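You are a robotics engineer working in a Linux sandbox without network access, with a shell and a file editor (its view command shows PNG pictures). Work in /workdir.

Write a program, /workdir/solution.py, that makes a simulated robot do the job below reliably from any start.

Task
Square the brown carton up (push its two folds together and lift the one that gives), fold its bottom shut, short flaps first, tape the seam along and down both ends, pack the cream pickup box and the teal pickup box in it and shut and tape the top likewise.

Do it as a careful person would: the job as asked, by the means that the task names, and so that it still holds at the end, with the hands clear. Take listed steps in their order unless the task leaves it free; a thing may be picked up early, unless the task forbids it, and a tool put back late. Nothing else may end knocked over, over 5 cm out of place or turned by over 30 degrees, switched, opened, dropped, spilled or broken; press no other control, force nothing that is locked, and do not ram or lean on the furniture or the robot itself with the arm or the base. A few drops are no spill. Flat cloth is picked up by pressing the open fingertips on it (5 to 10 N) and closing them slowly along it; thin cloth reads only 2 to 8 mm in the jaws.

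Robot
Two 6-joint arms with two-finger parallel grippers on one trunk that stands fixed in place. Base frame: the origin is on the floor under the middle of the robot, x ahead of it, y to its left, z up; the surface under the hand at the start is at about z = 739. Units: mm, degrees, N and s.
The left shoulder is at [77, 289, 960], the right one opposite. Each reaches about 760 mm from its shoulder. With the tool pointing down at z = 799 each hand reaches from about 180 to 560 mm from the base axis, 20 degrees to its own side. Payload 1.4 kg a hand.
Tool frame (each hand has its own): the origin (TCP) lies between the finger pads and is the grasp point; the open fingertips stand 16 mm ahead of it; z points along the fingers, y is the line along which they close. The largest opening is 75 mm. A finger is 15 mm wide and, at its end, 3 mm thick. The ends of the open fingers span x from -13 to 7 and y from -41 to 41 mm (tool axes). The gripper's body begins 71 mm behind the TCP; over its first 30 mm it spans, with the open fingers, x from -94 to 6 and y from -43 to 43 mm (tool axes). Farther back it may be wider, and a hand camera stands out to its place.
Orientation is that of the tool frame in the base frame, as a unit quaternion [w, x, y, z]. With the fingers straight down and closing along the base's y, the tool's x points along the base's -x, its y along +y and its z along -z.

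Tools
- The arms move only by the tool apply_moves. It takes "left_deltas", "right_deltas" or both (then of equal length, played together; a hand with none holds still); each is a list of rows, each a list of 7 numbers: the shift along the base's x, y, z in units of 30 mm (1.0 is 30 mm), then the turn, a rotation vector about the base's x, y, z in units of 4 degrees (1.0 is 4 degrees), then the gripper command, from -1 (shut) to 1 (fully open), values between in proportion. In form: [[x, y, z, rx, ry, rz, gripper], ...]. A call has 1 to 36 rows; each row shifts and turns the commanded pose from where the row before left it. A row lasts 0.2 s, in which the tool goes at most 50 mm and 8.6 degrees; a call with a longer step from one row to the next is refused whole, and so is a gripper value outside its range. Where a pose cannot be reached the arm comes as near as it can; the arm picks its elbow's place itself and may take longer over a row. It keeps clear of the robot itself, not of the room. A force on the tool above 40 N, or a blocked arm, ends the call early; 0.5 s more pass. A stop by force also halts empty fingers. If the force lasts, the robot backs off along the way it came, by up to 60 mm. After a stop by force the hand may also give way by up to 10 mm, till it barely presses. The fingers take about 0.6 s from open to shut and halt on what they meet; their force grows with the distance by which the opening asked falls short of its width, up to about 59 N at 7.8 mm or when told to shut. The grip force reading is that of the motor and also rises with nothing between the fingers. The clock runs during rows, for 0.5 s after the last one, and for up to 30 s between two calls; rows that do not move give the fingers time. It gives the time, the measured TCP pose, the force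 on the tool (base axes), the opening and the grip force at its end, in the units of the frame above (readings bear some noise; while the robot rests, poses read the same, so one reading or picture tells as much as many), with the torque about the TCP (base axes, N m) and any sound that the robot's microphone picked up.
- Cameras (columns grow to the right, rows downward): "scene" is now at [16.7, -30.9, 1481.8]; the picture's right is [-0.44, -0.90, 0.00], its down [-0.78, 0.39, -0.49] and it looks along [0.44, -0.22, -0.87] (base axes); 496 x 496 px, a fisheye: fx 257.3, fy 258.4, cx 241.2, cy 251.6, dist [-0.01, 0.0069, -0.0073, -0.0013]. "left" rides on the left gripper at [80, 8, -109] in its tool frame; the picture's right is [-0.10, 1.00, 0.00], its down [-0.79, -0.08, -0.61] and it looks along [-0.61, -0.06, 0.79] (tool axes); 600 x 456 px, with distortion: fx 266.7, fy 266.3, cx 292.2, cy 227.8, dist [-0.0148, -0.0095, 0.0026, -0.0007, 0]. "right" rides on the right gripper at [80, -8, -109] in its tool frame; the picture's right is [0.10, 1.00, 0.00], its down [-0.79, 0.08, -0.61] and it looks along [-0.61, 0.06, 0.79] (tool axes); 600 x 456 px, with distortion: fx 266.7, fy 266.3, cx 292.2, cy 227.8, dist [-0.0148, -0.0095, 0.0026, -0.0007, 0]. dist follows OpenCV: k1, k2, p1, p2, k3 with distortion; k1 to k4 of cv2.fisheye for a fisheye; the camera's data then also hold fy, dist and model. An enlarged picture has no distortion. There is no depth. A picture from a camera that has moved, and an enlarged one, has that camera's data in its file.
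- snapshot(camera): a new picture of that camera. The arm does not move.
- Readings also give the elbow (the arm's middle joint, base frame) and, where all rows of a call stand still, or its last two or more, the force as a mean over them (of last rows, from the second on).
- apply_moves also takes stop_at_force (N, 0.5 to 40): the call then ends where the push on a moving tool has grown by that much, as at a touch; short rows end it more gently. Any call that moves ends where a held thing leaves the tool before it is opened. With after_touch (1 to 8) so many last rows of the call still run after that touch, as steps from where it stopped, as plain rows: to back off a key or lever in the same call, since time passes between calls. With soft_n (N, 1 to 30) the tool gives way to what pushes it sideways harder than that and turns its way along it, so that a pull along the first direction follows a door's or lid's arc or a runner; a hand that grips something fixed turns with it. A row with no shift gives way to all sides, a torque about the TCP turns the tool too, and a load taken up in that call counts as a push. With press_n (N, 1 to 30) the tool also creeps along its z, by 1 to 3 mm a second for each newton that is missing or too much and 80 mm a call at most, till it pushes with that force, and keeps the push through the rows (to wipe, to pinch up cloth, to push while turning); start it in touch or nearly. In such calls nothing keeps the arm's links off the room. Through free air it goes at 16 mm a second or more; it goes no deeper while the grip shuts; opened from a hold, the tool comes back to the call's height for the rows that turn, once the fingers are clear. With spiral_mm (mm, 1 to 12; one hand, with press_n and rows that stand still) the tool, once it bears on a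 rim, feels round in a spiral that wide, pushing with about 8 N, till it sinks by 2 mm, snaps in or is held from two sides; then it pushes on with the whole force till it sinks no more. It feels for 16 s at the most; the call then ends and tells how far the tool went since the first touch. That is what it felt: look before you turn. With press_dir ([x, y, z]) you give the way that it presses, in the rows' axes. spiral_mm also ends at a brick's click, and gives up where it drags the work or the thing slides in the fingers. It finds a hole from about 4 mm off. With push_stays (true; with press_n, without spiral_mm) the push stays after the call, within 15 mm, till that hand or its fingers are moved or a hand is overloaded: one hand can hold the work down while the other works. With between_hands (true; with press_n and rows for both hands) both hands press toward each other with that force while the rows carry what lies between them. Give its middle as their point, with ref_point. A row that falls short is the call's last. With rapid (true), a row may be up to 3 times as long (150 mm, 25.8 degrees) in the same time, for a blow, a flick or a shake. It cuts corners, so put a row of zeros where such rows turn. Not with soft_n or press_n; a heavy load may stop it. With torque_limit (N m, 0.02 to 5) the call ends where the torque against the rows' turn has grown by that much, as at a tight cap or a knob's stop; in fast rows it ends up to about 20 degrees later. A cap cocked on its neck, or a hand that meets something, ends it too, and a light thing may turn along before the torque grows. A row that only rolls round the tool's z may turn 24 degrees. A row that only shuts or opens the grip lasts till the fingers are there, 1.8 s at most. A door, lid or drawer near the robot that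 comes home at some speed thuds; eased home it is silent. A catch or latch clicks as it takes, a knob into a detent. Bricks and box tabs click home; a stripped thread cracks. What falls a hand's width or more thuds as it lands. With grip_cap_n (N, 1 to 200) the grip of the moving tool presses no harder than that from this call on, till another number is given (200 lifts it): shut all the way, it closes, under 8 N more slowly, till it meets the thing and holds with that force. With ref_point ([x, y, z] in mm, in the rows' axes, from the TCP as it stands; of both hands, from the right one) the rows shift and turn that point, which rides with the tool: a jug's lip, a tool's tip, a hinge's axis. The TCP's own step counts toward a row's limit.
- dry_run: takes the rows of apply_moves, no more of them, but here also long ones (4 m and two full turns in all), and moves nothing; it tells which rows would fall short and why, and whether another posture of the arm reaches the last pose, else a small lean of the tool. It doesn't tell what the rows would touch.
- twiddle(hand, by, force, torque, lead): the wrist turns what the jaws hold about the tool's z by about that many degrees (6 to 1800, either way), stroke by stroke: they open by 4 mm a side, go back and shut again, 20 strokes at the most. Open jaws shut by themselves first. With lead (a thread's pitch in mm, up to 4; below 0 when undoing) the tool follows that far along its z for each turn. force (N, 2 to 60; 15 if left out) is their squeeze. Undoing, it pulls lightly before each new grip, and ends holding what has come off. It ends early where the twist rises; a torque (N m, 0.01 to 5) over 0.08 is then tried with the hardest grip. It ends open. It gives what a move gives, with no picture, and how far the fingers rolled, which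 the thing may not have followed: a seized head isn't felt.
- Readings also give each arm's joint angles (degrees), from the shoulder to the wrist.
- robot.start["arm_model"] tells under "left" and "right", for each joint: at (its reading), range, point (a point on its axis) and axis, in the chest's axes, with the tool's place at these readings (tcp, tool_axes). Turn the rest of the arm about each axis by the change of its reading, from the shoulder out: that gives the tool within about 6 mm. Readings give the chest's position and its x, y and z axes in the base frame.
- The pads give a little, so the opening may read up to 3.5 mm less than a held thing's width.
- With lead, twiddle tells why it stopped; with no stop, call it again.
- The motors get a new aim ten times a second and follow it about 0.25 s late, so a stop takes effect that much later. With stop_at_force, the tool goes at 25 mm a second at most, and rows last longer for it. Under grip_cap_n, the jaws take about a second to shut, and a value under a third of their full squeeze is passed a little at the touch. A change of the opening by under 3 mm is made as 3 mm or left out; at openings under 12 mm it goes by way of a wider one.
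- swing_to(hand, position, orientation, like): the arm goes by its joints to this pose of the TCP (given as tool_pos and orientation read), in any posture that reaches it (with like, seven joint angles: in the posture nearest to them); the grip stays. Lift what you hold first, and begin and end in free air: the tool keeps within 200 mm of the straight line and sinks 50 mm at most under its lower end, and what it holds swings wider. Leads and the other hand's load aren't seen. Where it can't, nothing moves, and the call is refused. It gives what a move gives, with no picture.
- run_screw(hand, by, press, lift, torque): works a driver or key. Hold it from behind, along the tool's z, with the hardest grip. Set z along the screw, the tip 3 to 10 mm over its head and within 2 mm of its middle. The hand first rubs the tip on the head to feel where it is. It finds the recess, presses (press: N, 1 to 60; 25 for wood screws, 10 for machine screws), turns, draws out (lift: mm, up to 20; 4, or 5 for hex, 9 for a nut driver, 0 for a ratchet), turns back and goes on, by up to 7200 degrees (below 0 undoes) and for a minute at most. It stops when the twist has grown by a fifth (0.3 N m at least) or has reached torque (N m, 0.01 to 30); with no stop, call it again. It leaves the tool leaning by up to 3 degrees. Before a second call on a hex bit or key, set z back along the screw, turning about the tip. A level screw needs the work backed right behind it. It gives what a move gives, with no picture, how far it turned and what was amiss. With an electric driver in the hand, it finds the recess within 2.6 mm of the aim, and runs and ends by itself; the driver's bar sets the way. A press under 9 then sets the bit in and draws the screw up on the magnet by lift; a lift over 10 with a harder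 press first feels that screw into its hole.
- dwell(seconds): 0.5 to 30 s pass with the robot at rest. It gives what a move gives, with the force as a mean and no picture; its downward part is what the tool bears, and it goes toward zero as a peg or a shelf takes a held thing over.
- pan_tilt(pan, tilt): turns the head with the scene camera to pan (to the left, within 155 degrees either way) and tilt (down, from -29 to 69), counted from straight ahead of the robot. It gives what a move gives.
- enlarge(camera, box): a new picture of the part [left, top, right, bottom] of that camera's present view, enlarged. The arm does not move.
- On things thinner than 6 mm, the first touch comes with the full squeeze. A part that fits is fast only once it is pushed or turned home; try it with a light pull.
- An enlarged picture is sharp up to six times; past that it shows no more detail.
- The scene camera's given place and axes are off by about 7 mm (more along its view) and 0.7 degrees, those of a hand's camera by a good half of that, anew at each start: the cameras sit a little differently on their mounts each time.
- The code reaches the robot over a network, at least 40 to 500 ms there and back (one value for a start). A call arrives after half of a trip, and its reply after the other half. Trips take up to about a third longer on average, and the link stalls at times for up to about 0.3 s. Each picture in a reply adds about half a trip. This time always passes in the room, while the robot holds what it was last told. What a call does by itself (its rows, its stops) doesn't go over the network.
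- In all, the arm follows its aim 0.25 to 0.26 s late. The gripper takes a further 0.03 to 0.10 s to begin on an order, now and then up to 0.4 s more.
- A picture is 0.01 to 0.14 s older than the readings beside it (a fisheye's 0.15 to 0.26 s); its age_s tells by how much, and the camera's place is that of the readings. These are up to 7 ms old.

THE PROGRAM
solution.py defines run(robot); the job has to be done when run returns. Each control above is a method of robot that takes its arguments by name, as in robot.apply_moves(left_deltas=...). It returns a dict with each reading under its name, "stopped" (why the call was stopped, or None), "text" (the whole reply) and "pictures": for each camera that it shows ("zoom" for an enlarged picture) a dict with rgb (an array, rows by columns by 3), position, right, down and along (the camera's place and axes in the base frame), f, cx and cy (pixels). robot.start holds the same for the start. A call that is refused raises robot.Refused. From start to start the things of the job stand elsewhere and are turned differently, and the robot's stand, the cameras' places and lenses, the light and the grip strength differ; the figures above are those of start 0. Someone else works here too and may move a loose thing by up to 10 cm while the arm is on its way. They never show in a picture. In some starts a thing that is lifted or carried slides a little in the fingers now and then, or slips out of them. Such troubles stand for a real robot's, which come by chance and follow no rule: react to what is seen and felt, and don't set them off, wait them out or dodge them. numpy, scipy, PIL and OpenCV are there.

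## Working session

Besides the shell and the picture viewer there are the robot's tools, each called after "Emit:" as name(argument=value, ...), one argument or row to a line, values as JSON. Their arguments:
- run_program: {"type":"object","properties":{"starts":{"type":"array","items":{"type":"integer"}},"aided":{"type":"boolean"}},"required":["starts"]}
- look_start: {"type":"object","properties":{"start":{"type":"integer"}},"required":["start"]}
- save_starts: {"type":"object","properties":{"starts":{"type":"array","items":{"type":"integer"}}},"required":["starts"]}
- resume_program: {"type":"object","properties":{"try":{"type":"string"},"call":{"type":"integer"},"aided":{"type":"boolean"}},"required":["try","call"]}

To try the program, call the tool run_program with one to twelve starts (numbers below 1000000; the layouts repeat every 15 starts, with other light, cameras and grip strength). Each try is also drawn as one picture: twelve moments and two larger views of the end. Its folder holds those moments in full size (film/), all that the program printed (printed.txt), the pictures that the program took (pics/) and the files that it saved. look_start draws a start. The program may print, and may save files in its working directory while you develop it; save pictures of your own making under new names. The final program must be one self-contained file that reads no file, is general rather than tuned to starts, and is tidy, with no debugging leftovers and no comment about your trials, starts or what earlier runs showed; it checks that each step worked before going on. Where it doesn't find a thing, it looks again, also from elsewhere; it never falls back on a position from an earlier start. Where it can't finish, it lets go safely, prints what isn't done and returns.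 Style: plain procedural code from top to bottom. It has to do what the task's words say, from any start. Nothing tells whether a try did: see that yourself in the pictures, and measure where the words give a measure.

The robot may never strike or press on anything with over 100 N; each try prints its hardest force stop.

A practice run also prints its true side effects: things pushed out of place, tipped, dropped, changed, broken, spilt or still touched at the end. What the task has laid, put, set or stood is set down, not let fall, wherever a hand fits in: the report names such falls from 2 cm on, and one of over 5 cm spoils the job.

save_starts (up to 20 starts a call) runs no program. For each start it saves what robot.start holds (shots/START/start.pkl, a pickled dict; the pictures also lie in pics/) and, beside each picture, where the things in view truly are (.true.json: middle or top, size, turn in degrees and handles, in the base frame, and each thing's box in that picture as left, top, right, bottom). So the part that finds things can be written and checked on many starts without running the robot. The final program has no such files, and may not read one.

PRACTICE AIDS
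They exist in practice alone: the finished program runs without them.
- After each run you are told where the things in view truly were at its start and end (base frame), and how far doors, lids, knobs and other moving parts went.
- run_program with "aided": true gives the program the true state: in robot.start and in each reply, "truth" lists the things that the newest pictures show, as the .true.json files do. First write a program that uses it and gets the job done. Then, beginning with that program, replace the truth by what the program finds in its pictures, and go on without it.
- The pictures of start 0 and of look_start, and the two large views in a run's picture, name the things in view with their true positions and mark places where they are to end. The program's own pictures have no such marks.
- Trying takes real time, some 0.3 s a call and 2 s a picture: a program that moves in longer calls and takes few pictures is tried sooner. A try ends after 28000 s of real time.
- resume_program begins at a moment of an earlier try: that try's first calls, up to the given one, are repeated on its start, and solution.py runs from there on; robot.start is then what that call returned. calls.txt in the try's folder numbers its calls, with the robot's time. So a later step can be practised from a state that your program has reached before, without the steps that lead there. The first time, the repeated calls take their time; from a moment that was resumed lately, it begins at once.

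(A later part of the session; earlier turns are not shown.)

View /workdir/m.png

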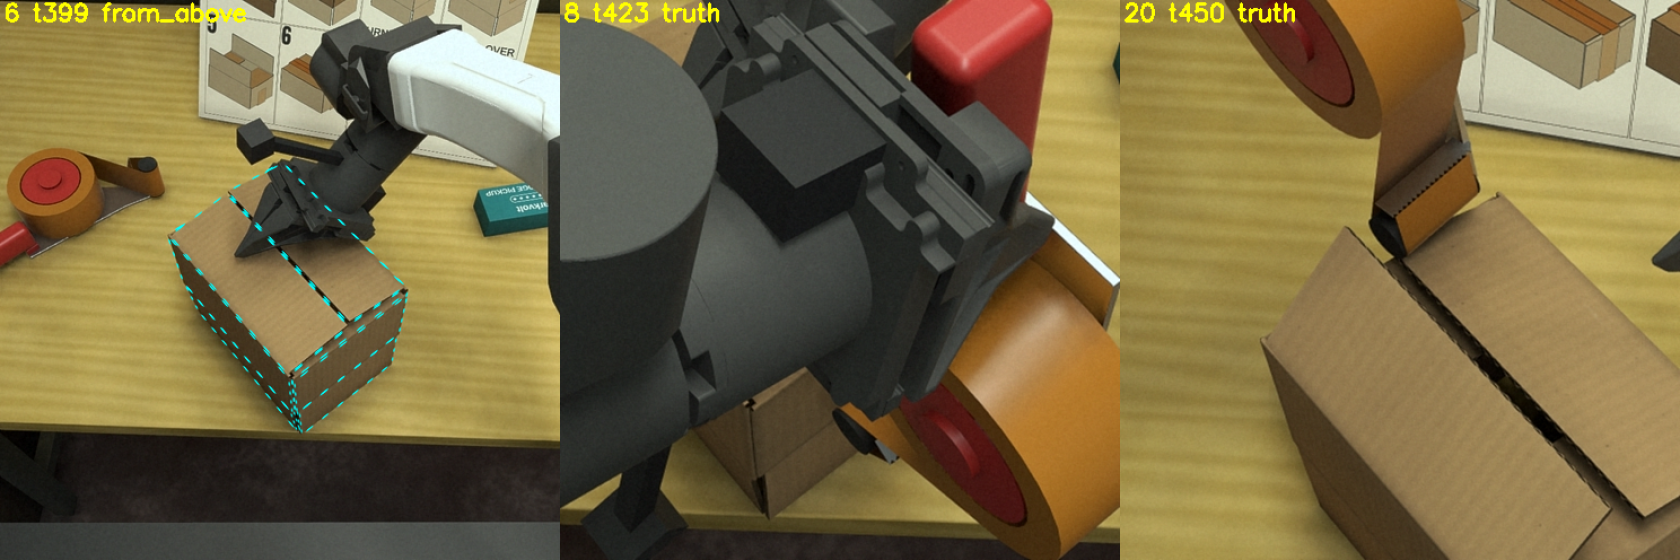

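```bash
cd /workdir; wc -l src/*.py; cat src/a_arm.py
```

```text
  294 src/a_arm.py
  173 src/b_cam.py
  117 src/c_fit.py
  197 src/d_see.py
  185 src/e_take.py
  113 src/f_square.py
  145 src/g_fold.py
   60 src/h_tape.py
 1284 total
"""Erects a flat carton, tapes its bottom, packs two boxes in it and tapes its top.

Units are mm, degrees, N and s. Poses are true poses in the base frame unless they are called readings.
"""
import itertools

import cv2
import numpy as np
from scipy.spatial.transform import Rotation

X, Y, Z = np.eye(3)
HANDS = ("left", "right")
SIDE = {"left": 1, "right": -1}

# Joints: azimuth, shoulder, elbow, wrist pitch, wrist yaw, roll.
LOW = np.array([-140, -88, 16, -88, -88, -118.0])
HIGH = np.array([140, 118, 175, 88, 88, 118.0])
GIVE = np.degrees(1 / np.array([80, 80, 80, 10, 10, 10.0]))   # degrees per N m
STICTION = np.array([0.28, 0.7, 0.55, 0.43, 0.5, 0.38])       # degrees by which a joint trails its command
WRIST = np.array([-44, 0, -166.3])                            # in the tool frame
TCP, TIP, HEEL = np.array([[0, 0, 0], [-3, 0, 16], [-13, 0, 16.0]])   # the heel is the tip's corner away from the camera
NO_PUSH = np.zeros(6)
PARK = (12, 5, 88, 70, 0, 0)

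world = {}
arms = {}
things = {}


class Failed(Exception):
    """A step could not be done."""


# ---------------------------------------------------------------- geometry

def unit(v):
    v = np.asarray(v, float)
    return v / np.linalg.norm(v, axis=-1, keepdims=True)


def norm(v):
    return np.linalg.norm(v, axis=-1)


def sin(a):
    return np.sin(np.radians(a))


def cos(a):
    return np.cos(np.radians(a))


def wrap(a, period=360):
    return (a + period / 2) % period - period / 2


def heading(a):
    return np.array([cos(a), sin(a), 0.0])


def azimuth(v):
    return float(np.degrees(np.arctan2(v[1], v[0])))


def turn(vector):
    return Rotation.from_rotvec(np.radians(vector)).as_matrix()


def turn_of(matrix):
    return np.degrees(Rotation.from_matrix(matrix).as_rotvec())


def frame(z, x):
    """Tool axes with the fingers along z and the camera toward x."""
    z = unit(z)
    x = unit(x - z * (x @ z))
    return np.column_stack([x, np.cross(z, x), z])


def leaning(toward, tilt):
    """Tool axes with the fingers tilted from straight down toward a level direction, the camera underneath."""
    return frame(toward * sin(tilt) - Z * cos(tilt), -toward * cos(tilt) - Z * sin(tilt))


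# ---------------------------------------------------------------- the arms' model

def forward(hand, q):
    """The tool's position and axes, and a point and the axis of each joint."""
    base = world["chest"] + [60, 300 * SIDE[hand], 0]
    out, across = heading(q[0]), heading(q[0] + 90)
    bend, pitch = q[1] + q[2], q[1] + q[2] + q[3] - 90
    shoulder = base + 20 * out
    elbow = shoulder + 264 * (out * sin(q[1]) + Z * cos(q[1]))
    forearm = elbow + out * (245 * sin(bend) - 60 * cos(bend)) + Z * (245 * cos(bend) + 60 * sin(bend))
    ahead, up = out * cos(pitch) - Z * sin(pitch), out * sin(pitch) + Z * cos(pitch)
    wrist = forearm + 74 * ahead
    z, side = ahead * cos(q[4]) + across * sin(q[4]), across * cos(q[4]) - ahead * sin(q[4])
    axes = np.column_stack([side * sin(q[5]) - up * cos(q[5]), side * cos(q[5]) + up * sin(q[5]), z])
    return (wrist - axes @ WRIST, axes, np.array([base, shoulder, elbow, forearm, wrist, wrist]),
            np.array([Z, across, across, across, up, z]))


def inverse(hand, p, axes):
    """The joint angles for a pose, and how far they are from their limits (below 0: out of reach)."""
    wrist = p + axes @ WRIST - world["chest"] - [60, 300 * SIDE[hand], 0]
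    az = azimuth(wrist)
    local = turn(-az * Z) @ axes
    yaw = np.degrees(np.arcsin(np.clip(local[1, 2], -1, 1)))
    pitch = np.degrees(np.arctan2(-local[2, 2], local[0, 2]))
    x = (turn(pitch * Y) @ turn(yaw * Z)).T @ local[:, 0]
    r, height = np.hypot(wrist[0], wrist[1]) - 20 - 74 * cos(pitch), wrist[2] + 74 * sin(pitch)
    upper, lower = 264, np.hypot(245, 60)
    d = np.clip(np.hypot(r, height), 30, upper + lower - 1)
    shoulder = np.degrees(np.arctan2(r, height) - np.arccos((upper ** 2 + d * d - lower ** 2) / (2 * upper * d)))
    elbow = 180 + np.degrees(np.arctan2(60, 245) - np.arccos((upper ** 2 + lower ** 2 - d * d) / (2 * upper * lower)))
    q = np.array([az, shoulder, elbow, wrap(pitch + 90 - shoulder - elbow), yaw, np.degrees(np.arctan2(x[1], -x[2]))])
    beyond = np.hypot(r, height) - d
    return q, -beyond if beyond > 0 else min((q - LOW).min(), (HIGH - q).min())


def from_shoulder(hand, place):
    return np.array([place[0] - 60, place[1] - 300 * SIDE[hand], 0])


def torques(hand, q, push):
    """The joint torques that the arm's weight puts on it, and those that a push and the load in the hand call for."""
    p, axes, points, pins = forward(hand, q)
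    masses = [((points[1] + points[2]) / 2, 12, 1), ((points[2] + points[3]) / 2, 9, 2), (points[4], 4, 3),
              (p + axes @ [-44, 0, -130], 3.5, 4), (p + axes @ [-35, 0, -80], 6, 5)]
    levers = np.cross(pins, Z)
    own = sum(((at - points) * levers).sum(1) * weight * (np.arange(6) <= link) for at, weight, link in masses)
    weight, at = arms[hand]["load"]
    asked = np.cross(pins, p - points) @ push[:3] + pins @ push[3:] - ((p + axes @ at - points) * levers).sum(1) * weight
    return own / 1000, asked / 1000


def flex(torque):
    """How far the links lie past their motors under these torques."""
    return 0.07 * GIVE * torque + 0.17 * np.tanh(torque / 0.15)


def reading(hand):
    w, x, y, z = world["reply"][hand + "_orientation"]
    return np.array(world["reply"][hand + "_tool_pos"], float), Rotation.from_quat([x, y, z, w]).as_matrix()


def gap(hand):
    return world["reply"][hand + "_finger_gap"]


def strain(hand):
    """The torques that the soft joints bear, told from how far they stand off their commands."""
    arm = arms[hand]
    return (inverse(hand, *arm["command"])[0] - inverse(hand, *reading(hand))[0] - arm["lag"]) / GIVE


def where(hand, at=None):
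    """The tool's true pose, or the true place of a point of it."""
    q = inverse(hand, *reading(hand))[0]
    p, axes = forward(hand, q + arms[hand]["offset"] + flex(torques(hand, q, NO_PUSH)[0] - strain(hand)))[:2]
    p = p + arms[hand]["stand"]
    return (p, axes) if at is None else p + axes @ at


def pushing(hand, at=TIP):
    """The force with which a point of the tool presses on something."""
    q = inverse(hand, *reading(hand))[0]
    p, axes, points, pins = forward(hand, q)
    trust = GIVE / STICTION
    levers = np.cross(pins, p + axes @ at - points) / 1000
    return np.linalg.lstsq(levers * trust[:, None], (strain(hand) - torques(hand, q, NO_PUSH)[1]) * trust, rcond=None)[0]


# ---------------------------------------------------------------- moving

def aim(place, axes, opening=None, force=(0, 0, 0), at=TIP):
    """A waypoint: the tool's point `at` is at `place` and presses with `force`; the jaws stand `opening` apart."""
    lever = axes @ at
    return np.asarray(place, float) - lever, axes, opening, np.r_[force, np.cross(lever, force)]


def shifted(hand, shift=(0, 0, 0), opening=None):
    """A waypoint without a push, beside the last one."""
    p, axes = arms[hand]["goal"][:2]
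    return p + shift, axes, opening, NO_PUSH


def margin(hand, waypoints):
    return min(inverse(hand, *w[:2])[1] for w in waypoints)


def command_for(hand, p, axes, push):
    """The command that brings the tool truly to a pose, allowing for offsets, softness and friction."""
    arm = arms[hand]
    q = inverse(hand, p - arm["stand"], axes)[0]
    own, asked = torques(hand, q, push)
    motor = q - arm["offset"] - flex(own - asked)
    arm["lag"] = np.clip(arm["lag"] + 2 * (motor - arm["motor"]), -STICTION, STICTION)
    arm["motor"] = motor
    return forward(hand, np.clip(motor + GIVE * asked + arm["lag"], LOW + 1, HIGH - 1))[:2]


def send(rows, **options):
    """Plays rows of apply_moves. Returns whether all of them ran."""
    for first in range(0, len(next(iter(rows.values()))), 36):
        part = {hand: np.array(rows[hand][first:first + 36]) for hand in rows}
        reply = world["reply"] = world["robot"].apply_moves(**{hand + "_deltas": part[hand].tolist() for hand in part}, **options)
        cut = bool(reply["stopped"]) or "out of reach" in reply["text"] or "would meet" in reply["text"]
        for hand in part:
            p, axes = arms[hand]["command"]
            for row in part[hand]:
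                p, axes = p + row[:3] * 30, turn(row[3:6] * 4) @ axes
            arms[hand]["command"] = p, axes
            if cut:
                take_stock(hand)
        if cut:
            return False
    return True


def take_stock(hand):
    """Starts the bookkeeping of a hand afresh from its readings."""
    arm = arms[hand]
    arm.update(command=reading(hand), lag=np.zeros(6), motor=inverse(hand, *reading(hand))[0])
    arm["goal"] = (*where(hand), arm["goal"][2], NO_PUSH)


def move(left=None, right=None, speed=150, rate=36, **options):
    """Takes the hands through waypoints in step."""
    paths = {hand: path if isinstance(path, list) else [path] for hand, path in zip(HANDS, (left, right)) if path}
    last = {hand: arms[hand]["command"] for hand in paths}
    rows = {hand: [] for hand in paths}
    for i in range(max(len(path) for path in paths.values())):
        legs = {}
        for hand, path in paths.items():
            a, b = arms[hand]["goal"], path[min(i, len(path) - 1)]
            b = arms[hand]["goal"] = (b[0], b[1], a[2] if b[2] is None else b[2], b[3])
            legs[hand] = a, b, turn_of(b[1] @ a[1].T)
        count = max(1 + int(5 * max(norm(b[0] - a[0]) / speed, norm(twist) / rate, norm(b[3][:3] - a[3][:3]) / 16))
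                    for a, b, twist in legs.values())
        for s in np.arange(1, count + 1) / count:
            steps = {}
            for hand, (a, b, twist) in legs.items():
                p, axes = command_for(hand, a[0] + s * (b[0] - a[0]), turn(s * twist) @ a[1], a[3] + s * (b[3] - a[3]))
                steps[hand] = np.r_[(p - last[hand][0]) / 30, turn_of(axes @ last[hand][1].T) / 4]
                last[hand] = p, axes
            parts = max(1 + int(max(norm(step[:3]) / 1.6, norm(step[3:]) / 2.1)) for step in steps.values())
            for hand, step in steps.items():
                rows[hand] += [np.r_[step / parts, np.clip(legs[hand][1][2] / 37.5 - 1, -1, 1)]] * parts
    return send(rows, **options)


def move_both(pairs, **how):
    return move([pair[0] for pair in pairs], [pair[1] for pair in pairs], **how)


def by_joints(hand, waypoint):
    """Waypoints that lead from the last one to this one with all joints turning evenly."""
    a, b = inverse(hand, *arms[hand]["goal"][:2])[0], inverse(hand, *waypoint[:2])[0]
    return [(*forward(hand, a + (b - a) * s)[:2], waypoint[2], NO_PUSH) for s in (0.2, 0.4, 0.6, 0.8)] + [waypoint]


def posture(hand, q, opening=0):
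    """The waypoint at the left arm's joint angles q, mirrored for the right arm."""
    side = SIDE[hand]
    return (*forward(hand, np.array(q, float) * [side, 1, 1, 1, side, side])[:2], opening, NO_PUSH)


def fly(**goals):
    """Takes hands through free air to their goals, and there corrects the bookkeeping of their commands."""
    move(**{hand: by_joints(hand, goal) for hand, goal in goals.items()}, speed=220, rate=42)
    for hand, goal in goals.items():
        arm = arms[hand]
        (p, axes), (due, due_axes) = reading(hand), forward(hand, arm["motor"])[:2]
        if norm(p - due) > 4 or norm(turn_of(axes @ due_axes.T)) > 1.2:
            arm["command"] = arm["command"][0] + p - due, axes @ due_axes.T @ arm["command"][1]


def park(*hands):
    fly(**{hand: posture(hand, PARK, None) for hand in hands})


def wait(seconds):
    world["reply"] = world["robot"].dwell(seconds=seconds)


def set_up(robot):
    world.update({"robot": robot, "reply": robot.start, "chest": np.array(robot.start["chest position"], float), "taped ends": 0})
    for hand in HANDS:
        arms[hand] = {"offset": np.zeros(6), "mount": np.zeros(6), "stand": np.zeros(3), "load": (0, TIP),
                      "goal": (None, None, gap(hand))}
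        take_stock(hand)
```

```bash
cd /workdir; cat src/g_fold.py src/h_tape.py; cat dev/f8.py dev/tp.py; cat dev/mk2.sh dev/res2.py
```

```text
# ---------------------------------------------------------------- turning the standing carton and folding its flaps
# The left hand works on the flaps at the positive end and side of the carton's axes, the right hand on the others.

FOR_TAPING = 30, 41    # the y and the yaw at which both arms reach all along the seam


def carton_axes(values):
    return heading(values[3]), heading(values[3] + 90)


def see_flaps(expected, doubtful):
    """Measures the standing carton and the angles of its upper flaps, trying every angle for the doubtful ones."""
    values = np.r_[things["carton"][:5], expected, things["carton"][9:]]
    values, _, pic = sight(standing_carton, values, [5, 5, 0, 3, 2] + [5] * 4 + [1] * 4)

    def support(option):
        evidence, count = ratings(standing_carton, option, np.zeros((1, len(option))), [pic], 3)
        return evidence[0] - 0.25 * count

    for i in doubtful:
        values = max((np.r_[values[:i], angle, values[i + 1:]] for angle in range(-30, 112, 2)), key=support)
    things["carton"] = values
    return measure("carton", standing_carton, [2, 2, 0, 1, 1] + [2] * 8)[5:9]


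def on_end_walls(values, out=0, up=0, squeeze=0, back=0):
    """Both hands' fingertips at the end walls of the standing carton, or drawn back along the fingers."""
    grip = []
    for side in (1, -1):
        inward, axes = -side * heading(values[3]), leaning(-side * heading(min(90, values[3] + 54)), 52)
        spot = values[:3] - inward * (LENGTH / 2 + BOARD + out) + Z * (8 + up) - axes[:, 2] * back
        grip.append(aim(spot, axes, 0, inward * squeeze, HEEL))
    return grip


def turn_carton(y, yaw):
    """Moves the standing carton between the fingertips to y in the middle of the table, and turns it."""
    for attempt in range(6):
        start = things["carton"][:4]
        goal = np.array([world["middle"], y, start[2], yaw + np.clip(yaw - start[3], -7, 7)])
        if norm(goal[:2] - start[:2]) < 18 + 2 * attempt and abs(yaw - start[3]) < 4 + attempt:
            return
        fly(**dict(zip(HANDS, on_end_walls(start, 25, back=100))))
        if carton_moved(standing_carton):
            continue
        move_both([on_end_walls(start, 15)])
        move_both([on_end_walls(start, 0, 0, squeeze) for squeeze in (2, 5, 8)], speed=40)
        move_both([on_end_walls(start + s * (goal - start), 0, 7, 8) for s in np.linspace(0, 1, 7)], speed=60)
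        move_both([on_end_walls(goal, 0, 0, 6), on_end_walls(goal), on_end_walls(goal, 20), on_end_walls(goal, 30, back=100)], speed=100)
        park(*HANDS)
        things["carton"] = np.r_[goal, things["carton"][4:]]
        measure("carton", standing_carton, [6, 6, 0, 4, 1] + [2] * 8)
    raise Failed("the carton could not be turned")


def on_short_flaps(values, inward_by, up, push=0, tilt=35):
    """Both hands' fingertips at a place counted from the short flaps' hinges."""
    along, across = carton_axes(values)
    return [aim(values[:3] + side * (along * (LENGTH / 2 - inward_by) + across * 12) + Z * (SHORT_HINGE + up), leaning(-side * along, tilt),
                0, -unit(side * along * up + Z * inward_by) * push) for side in (1, -1)]


def fold_short_flaps():
    """Bends both short flaps far down, so that they spring back to about level."""
    arc = [(8, 55, 4), (38, 50, 4), (55, 30, 4), (61, 0, 4), (53, -28, 4), (41, -45, 4, 22), (25, -52, 4, 15), (9, -55, 4, 8)]
    for attempt in range(4):
        turn_carton(0, 90)
        values = things["carton"]
        fly(**dict(zip(HANDS, on_short_flaps(values, -30, 110))))
        if carton_moved(standing_carton):
            continue
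        move_both([on_short_flaps(values, -30, 55)])
        move_both([on_short_flaps(values, *step) for step in arc], speed=60)
        wait(0.5 + 2 * attempt)
        move_both([on_short_flaps(values, *step[:2], 0, *step[3:]) for step in arc[:1:-1] + [(30, 70), (-30, 120)]], speed=60)
        park(*HANDS)
        if see_flaps([96, 96, *values[7:9]], (5, 6))[:2].min() > 86:
            return
    raise Failed("the short flaps would not stay folded")


def long_hinge(hand, values):
    """The middle of the hinge of a hand's long flap, and the way from there to the seam."""
    inward = -SIDE[hand] * heading(values[3] + 90)
    return values[:3] - inward * (WIDTH + BOARD) / 2 + Z * LONG_HINGE, inward


def on_long_flap(hand, values, angle, push=0, radius=55):
    """The fingertips on the outside of a long flap that stands at an angle."""
    hinge, inward = long_hinge(hand, values)
    way, face = Z * cos(angle) + inward * sin(angle), inward * cos(angle) - Z * sin(angle)
    axes = leaning(turn((-10, -40)[HANDS.index(hand)] * Z) @ inward, np.interp(angle, [-30, 0, 20, 60], [55, 70, 70, 42]))
    slope = np.interp(angle, [8, 45, 85], [0, 33, 80])
    return aim(hinge + way * radius - face * 5, axes, 0, (inward * cos(slope) - Z * sin(slope)) * push)


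def bend_long_flaps(hands, values, last):
    """Pushes long flaps over step by step, steering the slippery fingertips back to their place on them."""
    slips = dict.fromkeys(hands, 0)
    for step in range(0, last + 1, 6):
        goals, radii = {}, {}
        for hand in hands:
            rest = values[7 + HANDS.index(hand)]
            angle = max(step, rest + min(step, 22))
            radii[hand] = np.interp(angle, [20, 60], [55, 48])
            goals[hand] = on_long_flap(hand, values, angle, np.interp(angle - rest, [-2, 6, 40], [0, 3.5, 8.5]), radii[hand] - slips[hand])
        move(**goals, speed=60)
        for hand in hands:
            radius = norm(where(hand, TIP) - long_hinge(hand, values)[0])
            slips[hand] = np.clip(slips[hand] + 0.9 * (radius - radii[hand]), -20, 20)
            if not 18 < radius < 72:
                return


def leave_long_flaps(hands, values):
    """Eases the fingertips off the long flaps and lifts them clear."""
    paths = {}
    for hand in hands:
        hinge, inward = long_hinge(hand, values)
        tip = where(hand, TIP) - hinge
        angle = np.degrees(np.arctan2(tip @ inward, tip[2]))
        paths[hand] = [on_long_flap(hand, values, angle - 15, 0, norm(tip)), on_long_flap(hand, values, 15, 0, 95),
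                       on_long_flap(hand, values, -25, 0, 105)]
    move(**paths, speed=50)


def fold_long_flaps():
    """Creases both long flaps at once, so that they stay about half shut."""
    for _ in range(4):
        turn_carton(*FOR_TAPING)
        values = things["carton"]
        if values[7:9].min() > 35:
            return
        fly(**{hand: on_long_flap(hand, values, -30, 0, 100) for hand in HANDS})
        if carton_moved(standing_carton):
            continue
        move(**{hand: [on_long_flap(hand, values, -35, 0, 60), on_long_flap(hand, values, -15)] for hand in HANDS})
        bend_long_flaps(HANDS, values, 84)
        wait(12)
        leave_long_flaps(HANDS, values)
        park(*HANDS)
        see_flaps([92, 92, 46, 46], (7, 8))
    raise Failed("the long flaps would not stay folded")


# ---------------------------------------------------------------- taping

FINGER_BACK = HEEL + 40 * unit([-72, 0, -81])
ROLLER_RADIUS = 12
WALL = LENGTH / 2 + BOARD + ROLLER_RADIUS    # from the carton's middle to the roller's when that is on an end wall


def seam_middle(values):
    return values[:3] + Z * (LONG_HINGE + BOARD)


def on_seam(values, along_by, up, push=0, aside=0):
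    """The slanted backs of the right fingers, lying level across the seam."""
    spot = seam_middle(values) + heading(values[3]) * along_by + heading(-70) * aside + Z * up
    return aim(spot, frame(leaning(heading(116 - aside / 8), 44)[:, 2], Z), 0, -Z * push, FINGER_BACK)


def hold_shut():
    """Presses both long flaps flat with the right hand, and leaves it there."""
    values = things["carton"]
    fly(right=on_seam(values, 15, 80, aside=70))
    move(right=on_seam(values, 15, 70))
    move(right=[on_seam(values, 15, up, push) for up, push in ((45, 2), (30, 6), (15, 10), (3, 13), (2, 17))], speed=30)


def in_hand(values):
    """The gun's place and axes in the tool frame, for its shift and its turn between the fingers."""
    p, axes = gun_grasp(np.array([0, 0, -GUN_HEIGHT, 0]))[:2]
    held = turn(values[3] * Y) @ axes.T
    return values[:3] - held @ p, held


def roller_in_hand():
    place, axes = in_hand(things["held gun"])
    return place + axes @ ROLLER


def held_gun(values):
    return placed(placed(GUN, *in_hand(values)), *where("left"))


def rolling(values, along_by, up, lean, forth=0, down=0, aside=0):
    """The gun's roller at a place counted from the seam's middle, with the handle leaning forward."""
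    along, across = carton_axes(values)
    axes = turn(lean * across) @ np.column_stack([-Z, -along, across]) @ in_hand(things["held gun"])[1].T
    return aim(seam_middle(values) + along * along_by + Z * up + across * aside, axes, 0, along * forth - Z * down, roller_in_hand())


def take_gun():
    take("gun", lying_gun, "left", gun_grasp, 52, (17, 26), 200)
    arms["left"]["load"], things["held gun"] = gun_load(gun_grasp), np.zeros(4)
    move(left=shifted("left", Z * 170), speed=80)
    fly(left=rolling(things["carton"], 20, 10, 15, aside=200))


def put_gun_down():
    fly(left=raised(gun_grasp(things["gun"]), 170))
    let_go("left", gun_grasp(things["gun"]), 52)


def main(robot):
    resume(robot); see_flaps([95,95,0,0],()); fold_long_flaps(); hold_shut(); see_flaps([92,92,85,85],()); take_gun(); v=things['carton']
    move(left=[rolling(v,-40,45,12,0,0,130),rolling(v,-105,35,5,0,0,45),rolling(v,-140,20,0,0,0,30)])
    go((-138,-50,0),(-116,-50,0,2),(-116,-50,0,6.5),(-116,-35,0,6.5),(-116,-25,0,6),(-116,-15,0,2.5),(-116,-5,0,1.5),(-100,16,0,0),(-85,16,0),(-85,13,0,0,9),(-60,12,5,0,9))
    move(right=[on_seam(v,15,15),on_seam(v,15,30,0,140)],speed=80)
    go((0,11,20,0,9),(88,10,45,0,8))
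    move(right=[on_seam(v,-45,30),on_seam(v,-45,0),on_seam(v,-45,0,17)],speed=80)
    go((92,12,50),(135,10,55),(130,-35,55),(116,-38,55,-2),(116,-38,55,-6.5),(116,-55,55,-6.5),(116,-55,55),(125,-75,40),(135,-100,30),(150,40,30))
    move(right=on_seam(v,-45,60)); park('right'); put_gun_down(); fly(left=on_end_walls(v,50,20)[0]); look_from('left'); park('left'); truth('',v[:3],150)
def pr(w):
    v=things['carton']; s,a=carton_axes(v); c=seam_middle(v); B=np.array([s,a,Z]); d=where('left',roller_in_hand())-c
    print(len(PICS),w,(B@d).round(),(B@pushing('left',roller_in_hand())).round()); truth('',c+s*np.clip(w[0],-100,100)*.8,130); LINES[-2:]=[' '.join(LINES[-2:])]
def go(*ws):
    for w in ws: move(left=rolling(things['carton'],*w),speed=40); pr(w)
#!/bin/bash
cd /workdir/dev; cat ../src/[a-y]_*.py z.py _res.py "$@" > ../solution.py; python3 -m py_compile ../solution.py
exec(open('/workdir/dev/off2.py').read())
import os
d=glob.glob('/workdir/runs/%s*'%sys.argv[1])[0]; n=int(sys.argv[2])
t=[float(l.split()[1]) for l in open(d+'/calls.txt') if l.split() and l.split()[0]==str(n)][0]
if os.path.exists(d+'/log2.pkl'): L=[l for l in pickle.load(open(d+'/log2.pkl','rb')) if l[0]<=t+.11][-1]; L[2].pop('seen',0)
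else:
    l=[l for l in pickle.load(open(d+'/log.pkl','rb')) if l[1]['time']<=t+.11][-1]; e=pickle.load(open('/workdir/dev/F.pkl','rb'))['7'][0]; world['reply']=l[1]
    for i,h in enumerate(HANDS):
        arms[h].update(offset=e[12*i:][:6],mount=e[12*i:][6:12],goal=(0,0,float((l[0][h][2]+1)*37.5))); take_stock(h); arms[h]['command']=tuple(l[0][h][:2])
    L=(l[1]['time'],arms,{'head error':e[24:]})
print(d,t,L[0]); open('/workdir/dev/_res.py','w').write('RES=pickle.loads(%r)\n'%pickle.dumps(L))
```

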